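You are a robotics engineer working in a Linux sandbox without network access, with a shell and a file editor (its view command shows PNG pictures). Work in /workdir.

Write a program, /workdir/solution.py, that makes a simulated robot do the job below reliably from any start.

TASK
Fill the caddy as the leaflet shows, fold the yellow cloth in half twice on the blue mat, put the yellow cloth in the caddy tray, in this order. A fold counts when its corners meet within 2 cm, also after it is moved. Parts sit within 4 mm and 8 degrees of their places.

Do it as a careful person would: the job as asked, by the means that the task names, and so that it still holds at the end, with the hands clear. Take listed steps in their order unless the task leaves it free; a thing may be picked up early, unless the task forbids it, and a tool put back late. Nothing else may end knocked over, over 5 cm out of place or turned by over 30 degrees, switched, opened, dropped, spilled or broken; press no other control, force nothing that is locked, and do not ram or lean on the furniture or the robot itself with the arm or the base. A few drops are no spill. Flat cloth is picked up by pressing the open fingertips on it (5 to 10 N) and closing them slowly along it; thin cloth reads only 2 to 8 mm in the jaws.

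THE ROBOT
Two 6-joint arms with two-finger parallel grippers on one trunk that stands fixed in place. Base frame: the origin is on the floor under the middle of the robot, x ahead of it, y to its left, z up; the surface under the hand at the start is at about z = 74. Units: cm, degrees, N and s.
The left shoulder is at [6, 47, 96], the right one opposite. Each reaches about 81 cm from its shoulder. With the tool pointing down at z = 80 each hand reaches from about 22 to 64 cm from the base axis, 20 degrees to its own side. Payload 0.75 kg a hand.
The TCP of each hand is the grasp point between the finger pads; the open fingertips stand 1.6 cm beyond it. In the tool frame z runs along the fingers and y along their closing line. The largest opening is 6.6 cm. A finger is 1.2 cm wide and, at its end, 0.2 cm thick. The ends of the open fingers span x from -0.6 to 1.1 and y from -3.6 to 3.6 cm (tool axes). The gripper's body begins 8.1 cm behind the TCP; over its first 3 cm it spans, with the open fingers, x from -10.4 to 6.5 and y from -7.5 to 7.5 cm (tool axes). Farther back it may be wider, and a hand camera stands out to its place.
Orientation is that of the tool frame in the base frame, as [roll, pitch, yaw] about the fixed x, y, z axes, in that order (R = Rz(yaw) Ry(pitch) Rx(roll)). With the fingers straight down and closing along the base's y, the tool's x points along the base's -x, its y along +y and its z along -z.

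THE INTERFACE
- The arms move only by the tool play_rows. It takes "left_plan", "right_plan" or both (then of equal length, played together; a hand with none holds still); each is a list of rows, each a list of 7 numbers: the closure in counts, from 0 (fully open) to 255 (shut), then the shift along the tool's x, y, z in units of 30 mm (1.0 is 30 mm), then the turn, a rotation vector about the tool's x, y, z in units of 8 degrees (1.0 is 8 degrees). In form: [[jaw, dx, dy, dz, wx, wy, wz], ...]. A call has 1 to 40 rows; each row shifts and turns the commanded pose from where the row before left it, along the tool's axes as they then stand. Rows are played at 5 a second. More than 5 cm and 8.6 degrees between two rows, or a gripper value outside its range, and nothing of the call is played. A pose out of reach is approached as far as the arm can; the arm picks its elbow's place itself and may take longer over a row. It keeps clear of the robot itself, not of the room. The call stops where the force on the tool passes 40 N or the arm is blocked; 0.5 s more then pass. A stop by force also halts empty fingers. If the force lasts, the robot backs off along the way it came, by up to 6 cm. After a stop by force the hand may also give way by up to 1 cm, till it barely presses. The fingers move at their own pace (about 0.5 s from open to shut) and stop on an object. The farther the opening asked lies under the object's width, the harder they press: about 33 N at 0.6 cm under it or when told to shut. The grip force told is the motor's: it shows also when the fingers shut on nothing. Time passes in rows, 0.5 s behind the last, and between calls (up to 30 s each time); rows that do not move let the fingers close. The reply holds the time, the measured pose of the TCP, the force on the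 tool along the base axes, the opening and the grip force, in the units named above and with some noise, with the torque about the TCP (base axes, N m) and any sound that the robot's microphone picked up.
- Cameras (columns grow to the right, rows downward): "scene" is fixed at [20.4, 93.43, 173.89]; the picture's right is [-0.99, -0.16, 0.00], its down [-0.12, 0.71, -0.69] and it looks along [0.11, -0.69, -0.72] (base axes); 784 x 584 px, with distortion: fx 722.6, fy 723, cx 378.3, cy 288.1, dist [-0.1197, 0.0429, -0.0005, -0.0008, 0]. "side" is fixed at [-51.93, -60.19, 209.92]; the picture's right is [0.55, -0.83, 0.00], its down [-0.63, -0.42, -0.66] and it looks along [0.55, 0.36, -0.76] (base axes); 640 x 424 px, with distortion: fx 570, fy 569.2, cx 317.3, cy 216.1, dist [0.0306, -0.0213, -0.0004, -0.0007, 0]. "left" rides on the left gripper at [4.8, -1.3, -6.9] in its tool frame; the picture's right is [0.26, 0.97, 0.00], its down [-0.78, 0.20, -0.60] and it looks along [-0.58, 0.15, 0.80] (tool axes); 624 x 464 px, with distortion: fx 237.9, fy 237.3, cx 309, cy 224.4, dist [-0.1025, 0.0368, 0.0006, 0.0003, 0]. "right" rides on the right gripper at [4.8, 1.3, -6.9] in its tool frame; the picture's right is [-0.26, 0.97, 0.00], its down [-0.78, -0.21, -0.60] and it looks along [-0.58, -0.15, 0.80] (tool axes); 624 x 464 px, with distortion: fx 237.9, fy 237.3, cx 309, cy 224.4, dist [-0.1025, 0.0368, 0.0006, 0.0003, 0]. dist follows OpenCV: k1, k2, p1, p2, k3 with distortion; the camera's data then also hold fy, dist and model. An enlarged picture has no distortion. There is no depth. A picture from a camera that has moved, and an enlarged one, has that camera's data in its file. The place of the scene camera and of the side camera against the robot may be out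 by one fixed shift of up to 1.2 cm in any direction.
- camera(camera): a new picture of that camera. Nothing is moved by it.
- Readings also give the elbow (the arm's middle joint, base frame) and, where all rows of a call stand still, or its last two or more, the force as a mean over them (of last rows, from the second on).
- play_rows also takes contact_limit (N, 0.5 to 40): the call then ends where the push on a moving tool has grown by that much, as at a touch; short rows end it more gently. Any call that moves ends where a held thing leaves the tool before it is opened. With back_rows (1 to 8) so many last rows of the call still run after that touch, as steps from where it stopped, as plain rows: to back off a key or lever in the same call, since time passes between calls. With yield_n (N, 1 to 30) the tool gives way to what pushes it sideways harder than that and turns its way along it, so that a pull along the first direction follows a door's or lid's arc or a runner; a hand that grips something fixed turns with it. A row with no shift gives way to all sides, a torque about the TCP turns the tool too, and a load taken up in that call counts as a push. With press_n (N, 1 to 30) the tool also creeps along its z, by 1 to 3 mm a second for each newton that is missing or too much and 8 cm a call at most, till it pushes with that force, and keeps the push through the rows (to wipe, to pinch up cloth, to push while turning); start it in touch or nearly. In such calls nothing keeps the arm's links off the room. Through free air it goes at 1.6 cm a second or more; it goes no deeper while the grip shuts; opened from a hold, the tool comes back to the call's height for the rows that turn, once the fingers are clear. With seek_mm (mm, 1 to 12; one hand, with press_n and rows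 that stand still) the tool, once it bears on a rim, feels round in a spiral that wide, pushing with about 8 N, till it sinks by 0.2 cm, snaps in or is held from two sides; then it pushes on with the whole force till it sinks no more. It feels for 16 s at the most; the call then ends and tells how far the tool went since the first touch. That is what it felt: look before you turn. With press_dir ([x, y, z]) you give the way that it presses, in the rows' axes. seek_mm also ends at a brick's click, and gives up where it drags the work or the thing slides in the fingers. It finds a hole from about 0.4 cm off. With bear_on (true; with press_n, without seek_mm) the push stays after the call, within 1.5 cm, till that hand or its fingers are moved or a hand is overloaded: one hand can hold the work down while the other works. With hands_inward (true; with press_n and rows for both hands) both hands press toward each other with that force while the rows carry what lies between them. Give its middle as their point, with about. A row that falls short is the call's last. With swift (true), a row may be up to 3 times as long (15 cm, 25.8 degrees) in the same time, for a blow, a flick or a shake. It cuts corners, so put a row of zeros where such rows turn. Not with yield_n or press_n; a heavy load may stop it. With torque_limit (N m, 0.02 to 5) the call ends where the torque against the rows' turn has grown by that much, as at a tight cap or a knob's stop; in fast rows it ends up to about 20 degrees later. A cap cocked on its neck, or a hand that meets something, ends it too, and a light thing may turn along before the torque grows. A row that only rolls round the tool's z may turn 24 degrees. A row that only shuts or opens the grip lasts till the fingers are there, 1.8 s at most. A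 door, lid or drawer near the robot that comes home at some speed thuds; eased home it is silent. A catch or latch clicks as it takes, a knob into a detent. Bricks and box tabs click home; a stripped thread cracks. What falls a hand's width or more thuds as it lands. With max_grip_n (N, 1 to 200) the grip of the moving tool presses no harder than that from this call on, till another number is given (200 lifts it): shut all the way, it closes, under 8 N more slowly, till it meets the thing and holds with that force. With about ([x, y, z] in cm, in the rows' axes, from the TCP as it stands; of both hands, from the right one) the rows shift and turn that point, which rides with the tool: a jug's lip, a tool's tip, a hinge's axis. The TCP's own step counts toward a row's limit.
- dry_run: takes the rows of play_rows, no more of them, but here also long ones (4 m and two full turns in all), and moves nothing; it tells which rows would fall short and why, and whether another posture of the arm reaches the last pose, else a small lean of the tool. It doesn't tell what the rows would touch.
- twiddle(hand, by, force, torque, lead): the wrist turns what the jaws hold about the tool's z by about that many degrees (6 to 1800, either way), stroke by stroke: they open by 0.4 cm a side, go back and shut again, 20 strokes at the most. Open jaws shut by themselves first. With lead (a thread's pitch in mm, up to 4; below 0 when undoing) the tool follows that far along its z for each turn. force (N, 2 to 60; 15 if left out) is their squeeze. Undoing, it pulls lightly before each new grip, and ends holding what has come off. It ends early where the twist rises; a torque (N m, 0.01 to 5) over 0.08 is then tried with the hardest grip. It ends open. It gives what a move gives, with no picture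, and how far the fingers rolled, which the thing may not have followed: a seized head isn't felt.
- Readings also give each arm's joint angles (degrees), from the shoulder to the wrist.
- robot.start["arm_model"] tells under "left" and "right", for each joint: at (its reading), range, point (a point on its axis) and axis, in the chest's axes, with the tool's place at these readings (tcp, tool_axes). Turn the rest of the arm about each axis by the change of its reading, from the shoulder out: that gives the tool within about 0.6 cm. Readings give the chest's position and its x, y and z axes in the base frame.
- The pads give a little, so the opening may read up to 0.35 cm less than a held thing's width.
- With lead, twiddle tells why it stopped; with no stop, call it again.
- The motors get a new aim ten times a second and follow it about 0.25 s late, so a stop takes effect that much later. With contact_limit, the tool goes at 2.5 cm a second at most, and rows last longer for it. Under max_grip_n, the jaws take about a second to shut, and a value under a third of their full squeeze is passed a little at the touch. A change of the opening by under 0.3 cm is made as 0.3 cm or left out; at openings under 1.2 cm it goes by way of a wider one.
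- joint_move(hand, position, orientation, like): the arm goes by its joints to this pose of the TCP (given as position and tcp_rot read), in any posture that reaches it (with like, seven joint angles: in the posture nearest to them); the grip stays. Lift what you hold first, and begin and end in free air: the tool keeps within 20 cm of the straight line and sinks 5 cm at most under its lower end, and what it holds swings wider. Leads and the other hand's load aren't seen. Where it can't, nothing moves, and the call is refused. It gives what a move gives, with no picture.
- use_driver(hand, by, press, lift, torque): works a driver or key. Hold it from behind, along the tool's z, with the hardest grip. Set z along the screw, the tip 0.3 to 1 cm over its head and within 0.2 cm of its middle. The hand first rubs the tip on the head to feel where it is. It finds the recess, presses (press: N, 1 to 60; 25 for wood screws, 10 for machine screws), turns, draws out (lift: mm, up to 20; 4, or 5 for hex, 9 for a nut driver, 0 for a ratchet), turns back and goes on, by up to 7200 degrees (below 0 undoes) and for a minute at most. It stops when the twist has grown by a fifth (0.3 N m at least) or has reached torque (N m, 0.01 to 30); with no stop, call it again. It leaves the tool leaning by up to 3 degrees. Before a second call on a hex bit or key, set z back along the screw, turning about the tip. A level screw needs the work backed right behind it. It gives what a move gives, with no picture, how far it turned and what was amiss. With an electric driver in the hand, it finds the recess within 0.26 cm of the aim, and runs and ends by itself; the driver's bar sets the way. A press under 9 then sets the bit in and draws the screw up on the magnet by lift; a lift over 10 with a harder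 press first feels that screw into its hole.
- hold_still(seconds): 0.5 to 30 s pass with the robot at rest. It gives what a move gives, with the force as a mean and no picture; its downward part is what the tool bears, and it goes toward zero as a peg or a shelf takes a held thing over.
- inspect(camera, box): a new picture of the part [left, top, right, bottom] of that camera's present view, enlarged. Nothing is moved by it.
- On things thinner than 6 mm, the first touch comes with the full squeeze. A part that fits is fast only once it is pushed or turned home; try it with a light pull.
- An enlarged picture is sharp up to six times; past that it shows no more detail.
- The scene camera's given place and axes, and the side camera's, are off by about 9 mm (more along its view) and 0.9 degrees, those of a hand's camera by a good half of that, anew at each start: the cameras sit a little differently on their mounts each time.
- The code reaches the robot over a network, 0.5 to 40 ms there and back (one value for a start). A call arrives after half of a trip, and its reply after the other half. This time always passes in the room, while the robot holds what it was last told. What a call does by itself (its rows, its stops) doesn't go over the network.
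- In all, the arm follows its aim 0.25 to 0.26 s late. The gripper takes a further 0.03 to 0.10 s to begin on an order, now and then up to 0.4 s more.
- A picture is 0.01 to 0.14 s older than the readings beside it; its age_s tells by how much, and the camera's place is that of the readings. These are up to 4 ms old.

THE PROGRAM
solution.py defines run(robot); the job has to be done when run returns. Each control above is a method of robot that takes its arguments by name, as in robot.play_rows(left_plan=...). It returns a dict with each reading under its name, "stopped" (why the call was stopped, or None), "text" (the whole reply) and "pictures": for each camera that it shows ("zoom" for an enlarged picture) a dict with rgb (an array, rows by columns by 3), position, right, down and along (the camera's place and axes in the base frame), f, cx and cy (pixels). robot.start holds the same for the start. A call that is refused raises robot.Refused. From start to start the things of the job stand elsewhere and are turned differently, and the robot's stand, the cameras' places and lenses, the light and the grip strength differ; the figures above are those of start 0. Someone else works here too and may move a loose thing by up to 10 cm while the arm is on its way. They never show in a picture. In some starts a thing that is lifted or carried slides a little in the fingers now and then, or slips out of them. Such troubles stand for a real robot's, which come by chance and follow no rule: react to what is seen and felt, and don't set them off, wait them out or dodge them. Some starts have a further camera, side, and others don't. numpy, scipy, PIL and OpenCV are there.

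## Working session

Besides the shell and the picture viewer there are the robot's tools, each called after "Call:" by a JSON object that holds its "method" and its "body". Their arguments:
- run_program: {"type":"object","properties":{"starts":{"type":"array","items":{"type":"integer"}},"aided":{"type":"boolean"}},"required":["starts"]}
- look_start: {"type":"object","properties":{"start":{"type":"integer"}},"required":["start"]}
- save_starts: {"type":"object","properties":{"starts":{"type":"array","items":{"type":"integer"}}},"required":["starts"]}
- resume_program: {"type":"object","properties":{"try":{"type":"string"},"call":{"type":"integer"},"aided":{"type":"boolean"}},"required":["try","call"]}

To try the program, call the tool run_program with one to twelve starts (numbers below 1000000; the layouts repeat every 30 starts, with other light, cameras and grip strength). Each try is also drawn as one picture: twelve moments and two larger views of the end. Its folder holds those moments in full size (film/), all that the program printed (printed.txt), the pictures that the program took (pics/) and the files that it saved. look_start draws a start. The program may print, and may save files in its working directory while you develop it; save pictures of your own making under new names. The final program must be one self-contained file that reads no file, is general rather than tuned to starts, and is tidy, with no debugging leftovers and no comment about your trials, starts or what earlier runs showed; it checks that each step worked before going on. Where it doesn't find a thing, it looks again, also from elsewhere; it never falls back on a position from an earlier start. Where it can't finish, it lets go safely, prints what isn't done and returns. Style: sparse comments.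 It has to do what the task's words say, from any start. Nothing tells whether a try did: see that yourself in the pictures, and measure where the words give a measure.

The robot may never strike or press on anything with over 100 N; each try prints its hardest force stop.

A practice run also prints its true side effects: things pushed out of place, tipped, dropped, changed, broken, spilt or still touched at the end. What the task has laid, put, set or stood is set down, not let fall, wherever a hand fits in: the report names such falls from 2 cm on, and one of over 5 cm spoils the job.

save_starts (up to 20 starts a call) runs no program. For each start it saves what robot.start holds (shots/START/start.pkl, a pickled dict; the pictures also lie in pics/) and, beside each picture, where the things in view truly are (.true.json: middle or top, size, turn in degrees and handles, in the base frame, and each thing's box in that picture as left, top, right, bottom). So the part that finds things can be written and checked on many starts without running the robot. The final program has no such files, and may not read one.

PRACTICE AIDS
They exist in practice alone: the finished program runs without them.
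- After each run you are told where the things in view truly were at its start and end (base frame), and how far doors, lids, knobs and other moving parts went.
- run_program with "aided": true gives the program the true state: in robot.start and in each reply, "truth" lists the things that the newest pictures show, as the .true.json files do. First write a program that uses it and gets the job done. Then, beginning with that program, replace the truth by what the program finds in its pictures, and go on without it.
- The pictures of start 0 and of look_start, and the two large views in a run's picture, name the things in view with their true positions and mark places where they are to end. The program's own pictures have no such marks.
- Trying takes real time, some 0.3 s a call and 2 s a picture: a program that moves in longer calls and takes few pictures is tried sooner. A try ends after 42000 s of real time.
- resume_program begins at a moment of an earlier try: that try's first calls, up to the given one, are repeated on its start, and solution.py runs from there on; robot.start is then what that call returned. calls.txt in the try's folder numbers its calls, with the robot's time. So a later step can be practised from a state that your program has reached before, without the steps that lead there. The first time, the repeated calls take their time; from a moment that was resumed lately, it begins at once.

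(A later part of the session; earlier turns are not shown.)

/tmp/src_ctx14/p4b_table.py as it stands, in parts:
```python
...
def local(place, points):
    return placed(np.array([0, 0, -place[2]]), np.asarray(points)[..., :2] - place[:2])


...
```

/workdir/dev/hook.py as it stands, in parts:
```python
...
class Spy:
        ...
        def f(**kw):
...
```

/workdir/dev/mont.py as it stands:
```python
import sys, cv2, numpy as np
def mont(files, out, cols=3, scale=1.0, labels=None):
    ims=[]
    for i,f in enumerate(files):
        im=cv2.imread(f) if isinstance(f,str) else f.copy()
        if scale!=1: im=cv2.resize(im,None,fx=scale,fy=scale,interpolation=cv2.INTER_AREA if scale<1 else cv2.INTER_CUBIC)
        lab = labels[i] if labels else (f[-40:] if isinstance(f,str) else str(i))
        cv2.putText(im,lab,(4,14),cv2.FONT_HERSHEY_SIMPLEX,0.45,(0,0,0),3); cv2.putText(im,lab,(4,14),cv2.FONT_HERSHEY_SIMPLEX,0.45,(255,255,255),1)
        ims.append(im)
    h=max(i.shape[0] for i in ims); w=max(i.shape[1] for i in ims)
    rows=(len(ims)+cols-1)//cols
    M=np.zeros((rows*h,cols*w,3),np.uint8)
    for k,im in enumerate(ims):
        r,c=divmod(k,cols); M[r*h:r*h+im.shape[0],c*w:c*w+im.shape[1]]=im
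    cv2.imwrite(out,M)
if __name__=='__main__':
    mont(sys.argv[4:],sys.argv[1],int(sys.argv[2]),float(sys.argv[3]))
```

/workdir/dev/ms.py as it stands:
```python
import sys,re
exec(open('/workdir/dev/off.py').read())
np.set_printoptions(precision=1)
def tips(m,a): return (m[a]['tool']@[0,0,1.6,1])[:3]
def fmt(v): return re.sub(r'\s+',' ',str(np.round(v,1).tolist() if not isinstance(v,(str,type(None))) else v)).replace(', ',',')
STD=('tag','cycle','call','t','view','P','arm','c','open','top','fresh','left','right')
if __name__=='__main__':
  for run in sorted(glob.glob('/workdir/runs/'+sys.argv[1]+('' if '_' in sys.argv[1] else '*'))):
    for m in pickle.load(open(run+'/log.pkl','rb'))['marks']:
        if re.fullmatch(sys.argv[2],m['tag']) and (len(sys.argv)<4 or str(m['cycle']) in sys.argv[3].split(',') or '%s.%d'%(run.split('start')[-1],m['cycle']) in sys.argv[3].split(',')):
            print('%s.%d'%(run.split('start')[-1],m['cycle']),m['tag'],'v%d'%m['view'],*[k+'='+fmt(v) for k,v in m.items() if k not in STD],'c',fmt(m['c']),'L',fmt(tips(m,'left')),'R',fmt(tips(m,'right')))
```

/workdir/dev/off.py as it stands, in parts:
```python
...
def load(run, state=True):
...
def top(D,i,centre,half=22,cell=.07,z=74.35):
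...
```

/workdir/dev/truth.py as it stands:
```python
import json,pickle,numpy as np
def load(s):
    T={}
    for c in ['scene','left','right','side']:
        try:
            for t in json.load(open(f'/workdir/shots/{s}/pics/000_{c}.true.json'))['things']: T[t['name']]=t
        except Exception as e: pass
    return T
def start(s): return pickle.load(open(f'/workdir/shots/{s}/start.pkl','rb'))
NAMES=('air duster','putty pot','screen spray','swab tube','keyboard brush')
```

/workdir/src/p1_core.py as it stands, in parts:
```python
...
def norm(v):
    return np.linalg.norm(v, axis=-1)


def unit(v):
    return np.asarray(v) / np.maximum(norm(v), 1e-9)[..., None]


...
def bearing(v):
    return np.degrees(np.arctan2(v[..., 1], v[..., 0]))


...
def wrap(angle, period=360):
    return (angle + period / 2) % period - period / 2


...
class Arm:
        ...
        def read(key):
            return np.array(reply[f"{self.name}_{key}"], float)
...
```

View /workdir/view/a.png

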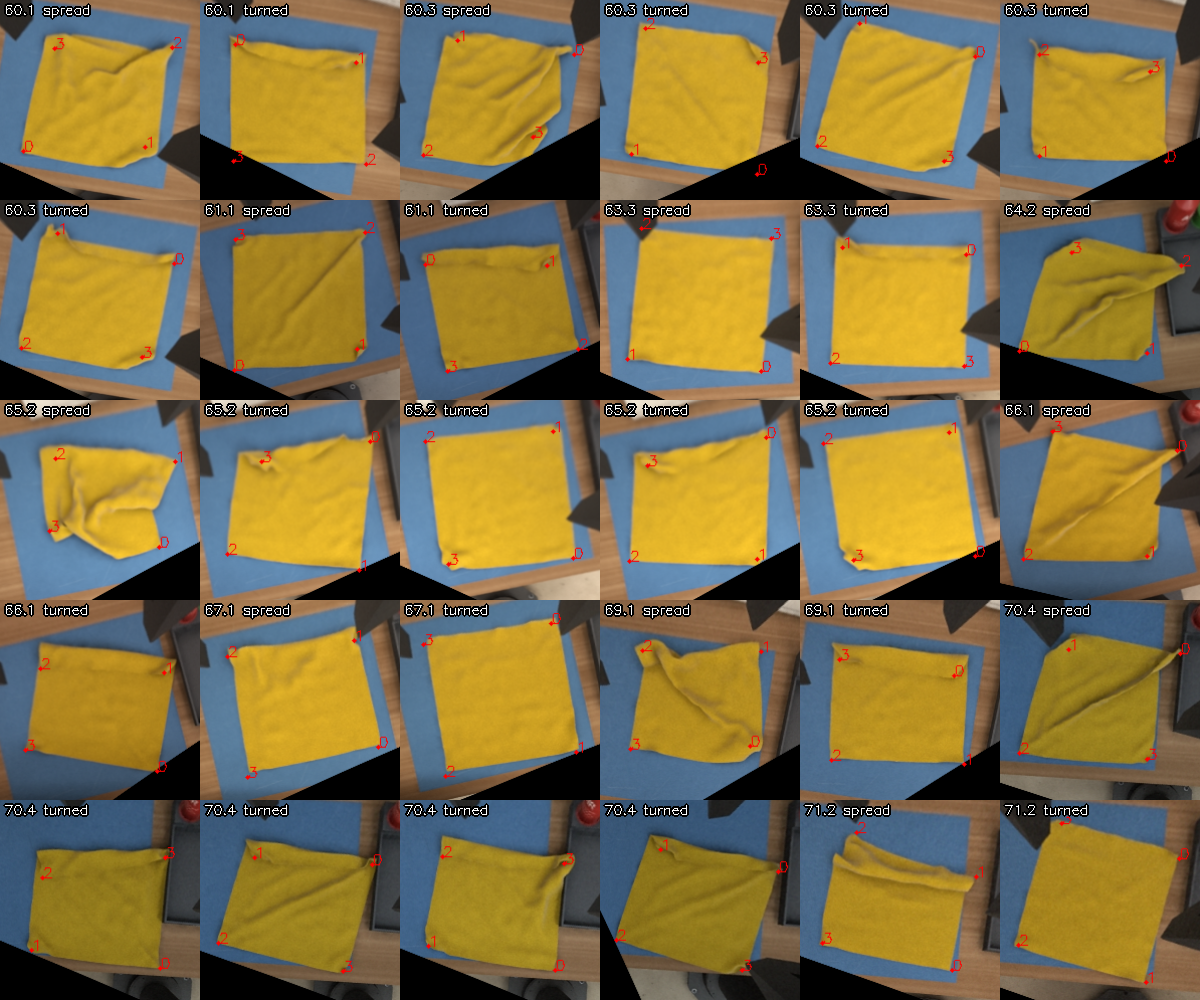

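```bash
cd /workdir && python3 dev/ms.py 090 'turned|hung1|strip|shut' 67.1,71.2,67.5 | sed 's/sides=.*area=[0-9.]*//; s/blunt=[^ ]* //' | cut -c1-260
```

```text
67.1 turned v106 amiss=0.7 place=[30.4,-2.3,8.9]  c [[58.3,3.9,75.1],[30.1,-1.8,74.3],[24.7,27.1,74.3],[53.7,31.9,74.3]] L [46.9,23.9,109.2] R [31.7,-28.0,95.9]
67.1 hung1 v109 span=23.7 leans=[42.7,24.9] c [[45.6,0.0,78.0],[44.2,0.3,76.1],[39.2,28.9,75.2],[40.8,28.5,75.2]] L [41.2,26.2,89.0] R [44.8,2.8,89.2]
67.1 strip v110 sizes=[14.8,14.5,14.7] tip=[33.9,7.2] far=[42.5,35.3] c [[34.9,6.7,74.3],[33.3,7.7,74.3],[41.1,36.0,74.4],[41.7,35.1,74.3]] L [41.6,17.1,99.5] R [47.2,6.6,75.4]
67.1 shut v113 gap=2.4 c [[34.9,6.3,74.3],[35.3,9.6,76.1],[39.3,34.1,74.4],[40.2,33.4,74.3]] L [36.7,8.7,75.8] R [47.1,6.6,76.6]
67.5 turned v254 amiss=0.4 place=[30.3,0.4,6.8]  c [[58.3,4.6,74.4],[54.6,32.6,75.1],[25.5,29.9,74.5],[29.7,1.3,75.4]] L [46.5,27.1,109.0] R [31.8,-28.2,96.0]
67.5 hung1 v257 span=23.9 leans=[42.4,24.6] c [[45.2,1.9,77.3],[42.0,30.5,75.5],[40.4,31.6,75.3],[41.6,3.1,76.0]] L [41.9,28.4,89.1] R [44.6,4.7,89.2]
67.5 strip v258 sizes=[15.9,14.4,14.5] tip=[32.9,8.9] far=[43.3,36.1] c [[34.1,7.1,74.4],[41.7,35.4,74.4],[41.6,36.8,74.5],[32.3,9.5,75.3]] L [41.6,17.2,99.9] R [47.0,6.7,75.4]
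67.5 shut v261 gap=1.8 c [[34.5,6.5,74.3],[39.2,33.6,74.4],[38.9,35.0,74.5],[34.2,8.5,77.8]] L [36.0,10.3,75.8] R [47.0,6.6,76.6]
71.2 turned v131 amiss=0.4 place=[33.8,9.8,-16.1]  c [[61.3,1.8,75.8],[34.1,9.0,74.6],[42.2,37.2,75.1],[69.0,27.7,75.4]] L [42.1,22.1,109.9] R [32.0,-28.0,96.1]
71.2 hung1 v134 span=24.1 leans=[43.8,24.9] c [[49.6,4.4,76.9],[46.7,4.7,77.2],[55.0,32.4,75.9],[57.4,30.2,76.7]] L [55.5,31.1,89.3] R [49.1,7.9,88.9]
71.2 strip v135 sizes=[14.3,14.3,14.3] tip=[38.1,14.8] far=[53.0,39.2] c [[38.0,14.0,74.3],[38.7,12.3,74.9],[52.7,38.1,75.6],[54.2,36.3,74.3]] L [46.3,21.5,99.7] R [49.7,10.3,75.8]
71.2 shut v138 gap=2.3 c [[41.0,12.7,75.6],[39.5,11.9,77.4],[51.3,37.0,75.5],[53.0,35.5,74.3]] L [41.3,15.5,75.7] R [49.6,10.4,76.7]
```

```bash
cd /workdir && sed -n '/def stretch/,/def turn_over/p;/def smooth/,/^$/p' /tmp/src_ctx14/p7_fold.py | head -60; cat > dev/fl.py <<'E'
exec(open('/workdir/dev/off.py').read())
# flips: grip geometry against the held corner's lack afterwards
rows=[]
for run in sorted(glob.glob('/workdir/runs/'+sys.argv[1]+'*')):
    M=pickle.load(open(run+'/log.pkl','rb'))['marks']; last=None
    for m in M:
        if m['tag']=='pressed' and last is not None: pr.setdefault(m['arm'],[]).append(m)
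        if m['tag']=='turned' and len(pr)==2:
            for a,k in (('right',0),('left',3)):
                p=pr[a][-1]; T=p[a]['tool']; tip=(T@[0,0,1.6,1])[:2]; c=last['c'][:,:2]; i=norm(c-tip).argmin(); d=unit(c[(i+2)%4]-c[i])
                ang=abs(wrap(bearing(T[:2,1])-bearing(d),180)); e=m['c'][:,:2]
                rows.append((int(run.split('start')[-1]),a=='left',i%2,ang,(tip-c[i])@d,last['lack'][k],41.7-norm(e[i]-e[(i+2)%4]),m['open'],len(pr[a]),m['lack'][3-k]))
        if m['tag'] in('spread','turned'): last=m; pr={}
r=np.array(rows); np.set_printoptions(precision=1,suppress=True)
for s in np.unique(r[:,0]):
    for a in (0,1):
        q=r[(r[:,0]==s)&(r[:,1]==a)]; g=q[q[:,5]<1]
        print(int(s),'RL'[a],len(q),'ang %.0f'%np.median(q[:,3]),'clean',len(g),'depth %.1f'%np.median(g[:,4]) if len(g) else '','stiff',g[g[:,2]==0,6][:5],'soft',g[g[:,2]==1,6][:5])
E
python3 dev/fl.py 090
```

```text
    def stretch(self, outline):
        """Press on two opposite corners and draw them apart, to their places on the bench."""
        starts, ends = outline.corners[[0, 2]], placed(self.bench, [[-P['over']] * 2, [CLOTH + P['over']] * 2])
        depths = (norm(outline.tips[[0, 2]] - starts) + 4.5) * [1, -1]
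        starts, ends = (pair + np.outer(depths, unit(pair[1] - pair[0])) for pair in (starts, ends))
        arms = self.right, self.left
        tools = self.both_reaching(*[(way, bearing(arm.outward(way[1])) + sorted(range(-50, 51, 10), key=abs))
                                     for arm, *way in zip(arms, starts, ends)])
        self.approach(tools)
        touch(tools, 1.3, 3)
        count = int(norm(ends - starts).max() / 0.8) + 1
        press({arm: stroke(arm, way, 1.3, count) for arm, way in zip(arms, ends - starts)}, 3)
        mark('pulled', None, ways=ends - starts, force=np.array([arm.force for arm in arms]))  # dev
        follow({arm: [shifted(arm.pose, z=z) for z in (2, 5)] for arm in arms})

    def smooth(self, tip, way):
    def smooth(self, tip, way):
        """One fingertip holds the cloth while the other strokes its corner out and presses it."""
        """One fingertip holds the cloth while the other strokes its corner out and presses it."""
        options = []
        options = []
        for arm in (self.left, self.right):
        for arm in (self.left, self.right):
            with suppress(Trouble):
            with suppress(Trouble):
                cost, tool = self.pinches(arm, tip - 2 * way, bearing(way) + np.array([90, -90]))[0]
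                cost, tool = self.pinches(arm, tip - 2 * way, bearing(way) + np.array([90, -90]))[0]
                options.append((cost + 3 * (arm is self.right), arm, tool))
                options.append((cost + 3 * (arm is self.right), arm, tool))
        if options:
        if options:
            _, arm, tool = min(options, key=first)
            _, arm, tool = min(options, key=first)
            side = np.sign(pose_frame(tool)[:2, 1] @ way)
            side = np.sign(pose_frame(tool)[:2, 1] @ way)
            way = side * unit(pose_frame(tool)[:2, 1])
            way = side * unit(pose_frame(tool)[:2, 1])
            tools = {arm: shifted(tool, -2.6 * way)}
            tools = {arm: shifted(tool, -2.6 * way)}
            self.approach(tools)
            self.approach(tools)
            touch(tools, 1.3, 4)
            touch(tools, 1.3, 4)
            press({arm: rocking(arm, slope(arm) - 3 * side) + stroke(arm, 2.6 * way, arm.OPEN, 6)
            press({arm: rocking(arm, slope(arm) - 3 * side) + stroke(arm, 2.6 * way, arm.OPEN, 6)
                   + rocking(arm, 4.5 * side)}, 4)
                   + rocking(arm, 4.5 * side)}, 4)
            arm.move(shifted(arm.pose, z=4))
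            arm.move(shifted(arm.pose, z=4))
            self.stand_by()
            self.stand_by()


    def turn_over(self, outline):
60 R 21 ang 7 clean 8 depth 0.8 stiff [2.  3.2 3.7 3.7 3.3] soft []
60 L 21 ang 3 clean 12 depth 1.6 stiff [2.7 1.2 5.3 5.6 9. ] soft [6.3]
61 R 16 ang 5 clean 6 depth 1.7 stiff [3.1 2.8 4.9 3.3 3.4] soft []
61 L 16 ang 6 clean 10 depth 1.9 stiff [3.4 4.2 2.7 2.5 2.8] soft [9.7]
62 R 7 ang 4 clean 3 depth 2.7 stiff [1.9 2.1] soft [8.4]
62 L 7 ang 4 clean 3 depth 2.2 stiff [1.2 5.7 5. ] soft []
63 R 17 ang 7 clean 9 depth 1.2 stiff [3.5 3.9 6.5 3.5 3.5] soft []
63 L 17 ang 3 clean 9 depth 1.3 stiff [2.8 3.6 6.5 7.8 5. ] soft [4.2]
64 R 1 ang 47 clean 1 depth 2.1 stiff [3.] soft []
64 L 1 ang 0 clean 0  stiff [] soft []
65 R 20 ang 10 clean 8 depth 1.2 stiff [1.2 4.2 3.7 3.4 2.4] soft [ 4.6 13.6]
65 L 20 ang 3 clean 11 depth 2.3 stiff [0.3 0.3 6.2 8.3 2.5] soft [9.6 9. ]
66 R 8 ang 21 clean 3 depth 1.5 stiff [4.2 4. ] soft [7.3]
66 L 8 ang 4 clean 6 depth 1.8 stiff [ 7.4  7.9  7.1 10.7  8.3] soft [15.1]
67 R 5 ang 3 clean 3 depth 1.6 stiff [0.9 0.3] soft [3.]
67 L 5 ang 4 clean 3 depth 3.1 stiff [] soft [0.6 1.7 3.3]
68 R 4 ang 28 clean 2 depth 0.7 stiff [1.6] soft [9.]
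68 L 4 ang 5 clean 1 depth 1.7 stiff [9.9] soft []
69 R 18 ang 26 clean 8 depth 1.9 stiff [6.4 6.9 4.6 3.3 0.3] soft []
69 L 18 ang 7 clean 10 depth 1.6 stiff [5.1 4.6 6.6 4.5 3.6] soft [5.9 8.6]
70 R 20 ang 24 clean 8 depth 1.6 stiff [3.7 3.1 3.3 3.4 3.4] soft []
70 L 20 ang 5 clean 10 depth 1.2 stiff [9.  6.6 6.3 6.  6.5] soft []
71 R 7 ang 30 clean 1 depth 2.1 stiff [1.5] soft []
71 L 7 ang 4 clean 5 depth 0.8 stiff [ 7.1 -0.  11.   9.8] soft [2.1]
```

```bash
cd /workdir && cat > /tmp/d.py <<'E'
exec(open('/workdir/dev/off.py').read())
ims=[];tags=[]
for run in sorted(glob.glob('/workdir/runs/090*')):
    D=load(run.split('/')[-1]); n=0
    for m in D['marks']:
        if m['tag'] in('spread','turned') and m['open']>.8 and n<4:
            c=m['c']; i=1 if c[1,0]<c[3,0] else 3
            if m['amiss']<1.3: continue
            n+=1; v=m['view']
            im=max([top(D,j,c[i,:2],6,.08) for j in (v,v-1,v-2) if D['views'][j]['cam']=='left' and D['views'][j]['call']>m['call']-6],key=lambda im:cv2.inRange(cv2.cvtColor(im,cv2.COLOR_BGR2HSV),(18,140,50),(32,255,255)).sum())
            ims.append(cv2.resize(im,(150,150))); tags.append('%s.%d%s z%.1f'%(run[-2:],m['cycle'],m['tag'][0],c[i,2]-74.3))
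mont(ims[:40],'/workdir/view/a.png',8,1,tags)
E
python3 /tmp/d.py
```

```text
(no output)
```

View /workdir/view/a.png

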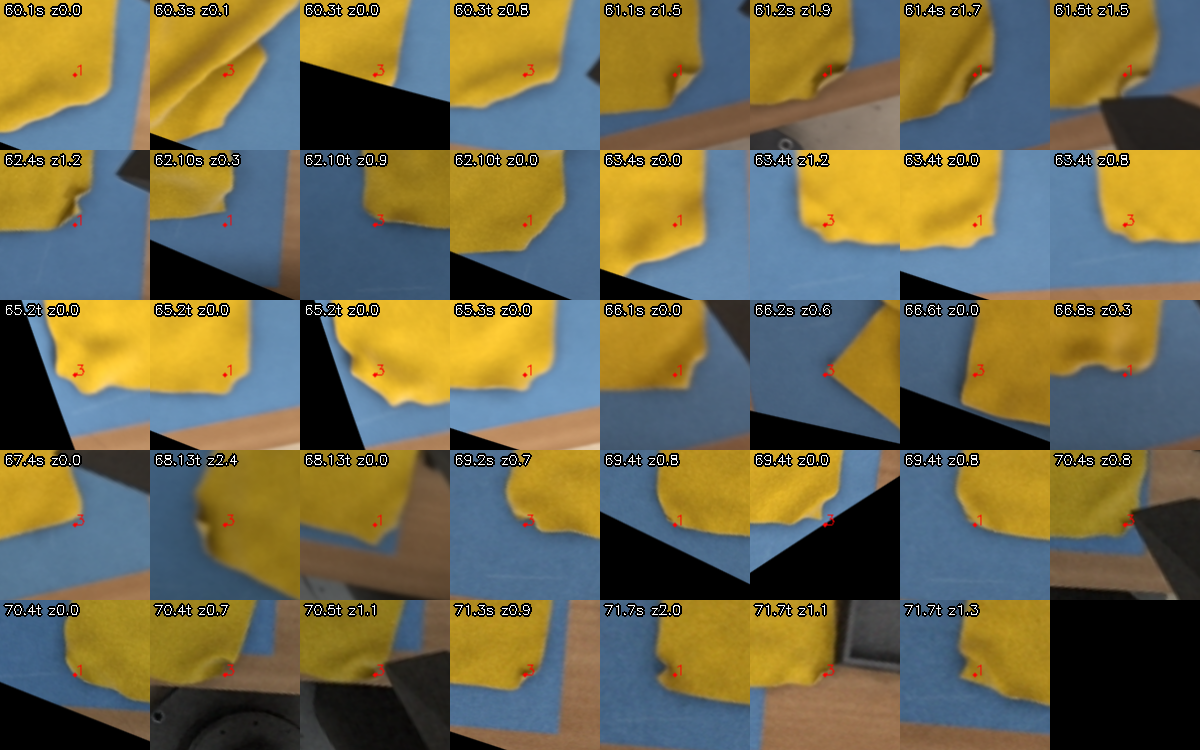

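```bash
cd /workdir && cat > dev/gr.py <<'E'
exec(open('/workdir/dev/off.py').read())
for run in sorted(glob.glob('/workdir/runs/'+sys.argv[1]+'*')):
    M=pickle.load(open(run+'/log.pkl','rb'))['marks']; s=''
    for m in M:
        if m['cycle']>2: break
        c=m['c']
        if m['tag'] in('pressed','caught'):
            tip=(m[m['arm']]['tool']@[0,0,1.6 if m['tag']=='pressed' else 0,1])[:3]; i=norm(c-tip).argmin(); s+=' %s%s%d:%.1f'%(m['tag'][0],m['arm'][0].upper(),i,norm(c[i]-tip))
        if m['tag']=='fail': s+=' X'
        if m['tag']=='spread':
            s+=' | %.0f%% near %s lack %s'%(100*m['open'],sorted(np.argsort(c[:,0])[:2],key=lambda i:c[i,1]),m['lack'][[0,3]].round(1))
            if m['open']>.6: break
    print(run[-2:],s.replace('np.int64',''))
E
python3 dev/gr.py 090
```

```text
60  pL1:3.9 cR2:4.3 cL0:2.7 cR2:3.7 cL0:2.4 cR2:2.5 pL1:2.6 | 87% near [(1), (0)] lack [3.4 1. ]
61  pL0:4.9 cR2:1.8 cL0:2.1 pL1:1.0 | 96% near [(1), (0)] lack [2.1 0.2]
62  pL2:3.3 cR0:2.9 cL2:2.7 X pL2:4.5 cR0:2.1 cL2:2.3 pL1:1.9 | 56% near [(1), (2)] lack [0.5 0.5] X
63  pL1:2.5 cR2:2.8 X pL1:3.4 cR3:2.4 cL1:1.0 cR3:2.4 cL1:4.2 pL0:2.5 pL0:2.7 pL0:2.9 | 40% near [(3), (1)] lack [0.3 7.4] X
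64  pL1:0.8 cR2:2.8 cL0:3.3 pL1:1.0 | 50% near [(2), (0)] lack [2.8 3. ] X pL0:3.8 cR2:2.5 cL0:2.2 pL1:1.3 | 78% near [(1), (0)] lack [1.3 1. ]
65  pL3:5.0 cR1:2.2 cL3:0.6 cR1:1.3 pL0:1.4 | 40% near [(2), (3)] lack [0.7 3.3] X pL3:1.7 cR1:2.3 cL3:1.8 pL2:1.5 | 64% near [(0), (3)] lack [2.  0.6]
66  pL2:3.8 cR0:1.9 cL2:3.2 pL1:1.5 pL1:1.6 pL1:1.8 | 82% near [(1), (2)] lack [1.2 0.8]
67  pL3:4.7 cR1:3.2 cL3:1.7 cR1:2.5 pL0:2.6 | 88% near [(0), (3)] lack [0.3 0.5]
68  pL3:4.7 cR1:1.8 cL3:2.4 pL0:3.0 pL0:3.1 | 43% near [(1), (3)] lack [0.8 1. ] X pL3:3.9 cR1:2.0 cL3:2.6 cR1:2.5 X
69  pL3:5.4 cR1:3.5 cL3:2.0 cR1:3.5 pL0:3.9 pL2:3.9 | 74% near [(0), (3)] lack [3.9 0.5]
70  pL3:3.6 cR1:2.0 cL3:1.6 pL0:1.0 pL0:1.4 | 74% near [(0), (3)] lack [0.4 2.5]
71  pL3:2.9 cR1:2.7 cL3:1.2 pL2:3.6 | 48% near [(1), (3)] lack [4952.5    0.2] X pL3:2.9 cR1:2.8 cL3:1.3 pL0:2.3 | 77% near [(0), (3)] lack [0.2 0.6]
```

```bash
cd /workdir && sed -n '/def lay_flat/,/^$/p' /tmp/src_ctx14/p7_fold.py | grep -v '# dev' | tail -24; cat > /tmp/d.py <<'E'
exec(open('/workdir/dev/off.py').read())
n=0
for run in sorted(glob.glob('/workdir/runs/068*')):
    M=pickle.load(open(run+'/log.pkl','rb'))['marks']; last=None
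    for m in M:
        if 'lack' in m:
            if m['tag']=='smoothed' and n<16: n+=1; print(run[-2:],m['cycle'],last['tag'],np.round(last['lack'],1),'->',np.round(m['lack'],1),(last['c'][:,2]-74.3).round(1),(m['c'][:,2]-74.3).round(1))
            last=m
E
python3 /tmp/d.py; grep -h "MARK turned" runs/090_start6[0169]/log.txt | awk 'NR<400' | cut -c1-22 | head -0; for s in 60 61 66 69; do grep -m1 "MARK turned" runs/090_start$s/log.txt | cut -c1-22; done
```

```text
        patch, outline = self.measure('found')
        if not outline:
            self.take_rim(patch)
            self.lay_triangle(self.take_diagonal() - 1)
            self.open_triangle()
            self.spread()
            outline = self.measure('spread')[1]
        for count in range(3):
            if outline:
                self.stretch(outline)
                outline = self.measure('stretched')[1]
            if outline:
                for corner, tip in zip(outline.corners, outline.tips):
                    if norm(corner - tip) > P['lack']:
                        self.smooth(tip, unit(corner - outline.corners.mean(0)))
                outline = self.measure('smoothed')[1]
            if not outline:
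                break
            if norm(outline.tips - outline.corners).max() < P['flat'] and np.abs(outline.sides - CLOTH).max() < 1.3:
                return outline
            self.turn_over(outline)
            outline = self.measure('turned')[1]
        raise Trouble("the cloth does not lie flat")

31 1 stretched [4.5 0.2 0.2 0.3] -> [4.1 0.1 0.1 0.2] [0.  0.  0.7 0.1] [0.  0.2 0.8 0.2]
31 1 stretched [0.2 1.4 2.5 0.3] -> [0.1 4.7 0.6 0.2] [0.  1.7 0.1 0.3] [0.  2.6 0.1 0.4]
31 1 stretched [0.8 0.2 0.  0.1] -> [0.8 0.2 0.1 0.1] [0.2 1.9 2.  1.6] [0.2 1.8 2.  1.6]
31 2 stretched [0.3 0.3 0.4 0.4] -> [0.5 0.4 0.4 0.5] [2.1 2.5 0.2 0. ] [2.1 2.5 0.2 0. ]
31 2 stretched [0.2 0.2 1.2 0.1] -> [0.2 0.  0.1 0.1] [0.2 1.1 1.5 0.8] [0.2 1.1 1.5 1.8]
31 2 stretched [0.3 0.2 0.6 0.5] -> [0.3 0.1 0.1 0.6] [2.2 2.4 0.2 0. ] [2.4 2.3 0.3 0. ]
31 3 stretched [0.2 0.2 0.4 0.1] -> [0.2 0.1 0.4 0.1] [0.1 1.2 1.6 0.7] [0.1 1.2 1.6 0.7]
31 3 stretched [0.2 0.  0.2 1.1] -> [0.3 0.2 0.2 0.1] [2.  2.2 0.3 0. ] [2.  2.2 0.3 0. ]
31 3 stretched [0.1 0.1 1.4 0. ] -> [0.1 0.1 0.4 0.2] [0.1 1.1 2.2 0.5] [0.  1.1 2.2 1.1]
31 4 stretched [0.3 0.3 0.6 0.7] -> [0.6 0.2 0.1 0.5] [2.2 0.4 0.1 0. ] [2.3 0.2 0.2 0. ]
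31 4 stretched [0.1 0.2 1.3 0. ] -> [0.1 0.1 0.3 0.1] [0.3 0.7 1.8 0.2] [0.3 0.7 1.8 0.2]
31 4 stretched [0.2 0.1 0.4 0.6] -> [0.3 0.1 0.5 0.1] [2.4 0.4 0.1 0. ] [2.4 0.4 0.1 0. ]
31 5 stretched [0.4 0.1 0.  0.1] -> [0.3 0.2 0.1 0.1] [0.  1.1 1.9 0.5] [0.  1.1 1.9 0.5]
31 5 stretched [0.2 0.7 0.5 1. ] -> [0.3 0.6 0.5 0.3] [0.  0.1 0.5 0. ] [0.  0.1 0.5 0. ]
31 6 stretched [0.2 0.1 0.4 0. ] -> [0.2 0.  0.4 0.1] [0.  0.3 0.2 0. ] [0.  0.3 0.2 0. ]
31 6 stretched [0.  0.1 0.2 0.1] -> [0.  0.1 0.3 0.1] [0.5 0.  2.4 0.4] [0.5 0.  2.4 0.4]
[495 742 1149] MARK tu
[454 727 950] MARK tur
[362 606 906] MARK tur
[405 642 955] MARK tur
```

```bash
cd /workdir && sed -n '/def turn_over/,/^$/p' /tmp/src_ctx14/p7_fold.py | head -8; cat > dev/s1.py <<'E'
exec(open('/workdir/dev/off.py').read())
np.set_printoptions(precision=1,suppress=True)
for run in sorted(glob.glob('/workdir/runs/'+sys.argv[1]+'*')):
    M=pickle.load(open(run+'/log.pkl','rb'))['marks']
    for m in M:
        if 'place' in m: f=m; ps=''
        if m['tag']=='pressed': p=m
        if m['tag']=='passed': ps='pass'
        if m['tag']=='strip':
            l=local(f['place'],f['c']); ids=[norm(l-q).argmin() for q in ((0,0),(29.5,0),(0,29.5),(29.5,29.5))]
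            s=local(np.r_[m['tip'],bearing(m['far']-m['tip'])-90],m['c'])[ids]
            tips=[local(f['place'],(p[a]['tool']@[0,0,1.6,1])[:2]) for a in('right','left')]
            print('%s.%d'%(run[-2:],m['cycle']),'near',l[ids[0]],l[ids[2]],'farx',l[ids[1::2],0],'| R',tips[0] if not ps else ps,'L',tips[1],'| top',s[0],s[2],'bot-top',s[1]-s[0],s[3]-s[2],ids[0])
E
python3 dev/s1.py 090 | tr -s ' '
```

```text
    def turn_over(self, outline):
        """Scoop up the near corners and spread the cloth anew. What was tucked under then lies on top."""
        aims = {}
        for arm, tip, turn in ((self.right, outline.tips[0], 45), (self.left, outline.tips[3], -45)):
            aims[arm] = tip + P['scoop'] * heading(outline.yaw + turn), [outline.yaw + 3 * turn, outline.yaw - turn][:1]
        tools = self.pinch_pair(aims)
        self.approach(tools)
        for arm, tool in tools.items():
60.1 near [-0.3 -0.2] [ 0.2 28.9] farx [21.9 25.8] | R [15.4 3. ] L [15.3 26.5] | top [ 0.4 -0. ] [ 0.6 29. ] bot-top [3.1 2.9] [0.3 0.6] 2
61.1 near [ 0. -0.3] [ 0. 28.7] farx [19.3 23.9] | R pass L [16.7 21.2] | top [-0.4 1.1] [-0.3 30.2] bot-top [1.5 2.6] [3.9 1.8] 2
61.2 near [-0.5 0. ] [-0.2 29.2] farx [20.9 23.6] | R pass L [16. 25.4] | top [-0.4 0.8] [-0.2 29.7] bot-top [1.6 1.5] [2.1 0.7] 2
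61.6 near [ 0.1 -0.2] [ 0.4 29.1] farx [21.9 26.1] | R pass L [16.1 25.3] | top [-0.1 0.1] [-0.5 29.3] bot-top [2.7 3.3] [4.1 2. ] 2
62.3 near [-1.6 0. ] [-0.8 28.7] farx [22.7 13.8] | R [15.3 3.3] L [15.5 26.5] | top [-1.2 -0.6] [-0.8 28.6] bot-top [4.9 4.2] [16. -2.5] 0
63.3 near [0.1 0.3] [-0. 29.6] farx [24.8 25.5] | R [15.3 2.9] L [15.3 26.5] | top [-0.2 0.2] [-0.1 29.7] bot-top [ 1.2 -0.1] [ 2.2 -1.7] 3
66.1 near [-0. 0.] [-0.4 29.4] farx [21.6 17.9] | R [15.2 3. ] L [15.2 26.5] | top [ 0.1 -0.1] [-1.3 29.2] bot-top [1. 1.] [2.2 1.2] 0
66.2 near [-0. 0.9] [ 0.2 29.4] farx [22.6 19.4] | R [15.3 3. ] L [15.2 26.4] | top [-0.2 0.2] [ 0. 28.4] bot-top [0.8 1. ] [0.5 0.4] 0
66.8 near [ 0. -0.] [-0.2 29.5] farx [22.5 17. ] | R pass L [16.1 24.9] | top [-0. -2.3] [-0.4 27.1] bot-top [1.5 1.4] [1.6 0.8] 0
67.1 near [-0.3 0.6] [-1.1 30. ] farx [28.5 28.2] | R [15.4 3.2] L [15.2 26.3] | top [-0.7 0.3] [-1.5 29.6] bot-top [ 1.8 -0.5] [ 0.8 -0.7] 1
67.4 near [-0.5 0.6] [-0.8 29.7] farx [27. 28.] | R [15.4 3. ] L [15.1 26.2] | top [-1.1 -0. ] [-1.6 29.3] bot-top [4.1 1.9] [1.1 0.4] 2
67.5 near [-0.4 1. ] [-1.3 29.9] farx [28.3 28. ] | R [15.2 2.9] L [15.1 26.3] | top [-0.8 0.3] [-1.8 29.1] bot-top [ 2.5 -1.6] [ 0.6 -1.3] 3
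67.6 near [-0.8 0.5] [-1.2 29.8] farx [23.4 24.4] | R [15.3 3. ] L [15.3 26.4] | top [-1.1 0.3] [-1.5 29.7] bot-top [ 2.4 -1.2] [ 0.4 -1.3] 3
67.7 near [-0.7 0.6] [-1.2 29.7] farx [27.8 27.2] | R [15.2 2.9] L [15.1 26.4] | top [-1.2 0.3] [-1.4 29.3] bot-top [ 3.8 -1.4] [ 0.7 -1.8] 1
69.1 near [-0.2 -0.3] [-0.4 29.1] farx [19.1 21.7] | R pass L [16. 25.1] | top [-0.6 -0.9] [-0.6 28.7] bot-top [1.1 0. ] [ 5.3 -2.1] 1
69.2 near [-0.2 -0.3] [-0.5 29.2] farx [21.4 21.1] | R pass L [16.5 23.8] | top [-0.1 -1.5] [-0.8 28. ] bot-top [1.7 2.9] [ 4.4 -1.5] 1
71.2 near [ 0.5 -0.7] [ 0.5 28.7] farx [28.6 28.9] | R [15.1 3. ] L [15.3 26.4] | top [ 1.8 -1.8] [ 0.3 27.5] bot-top [-1.5 1.1] [ 2.2 -0.8] 1
71.3 near [-0. -0.1] [ 0.3 28.7] farx [19.2 19.3] | R pass L [15.5 25.9] | top [ 0.2 -0.5] [ 0.4 28.8] bot-top [10.2 0.9] [16.3 -1.8] 2
71.6 near [ 0.4 -0.8] [ 0.3 28.4] farx [28.2 29.7] | R [15.2 3. ] L [15.2 26.5] | top [ 0.5 -0.4] [ 0.2 28.7] bot-top [0.2 0.7] [1.2 0.7] 0
```

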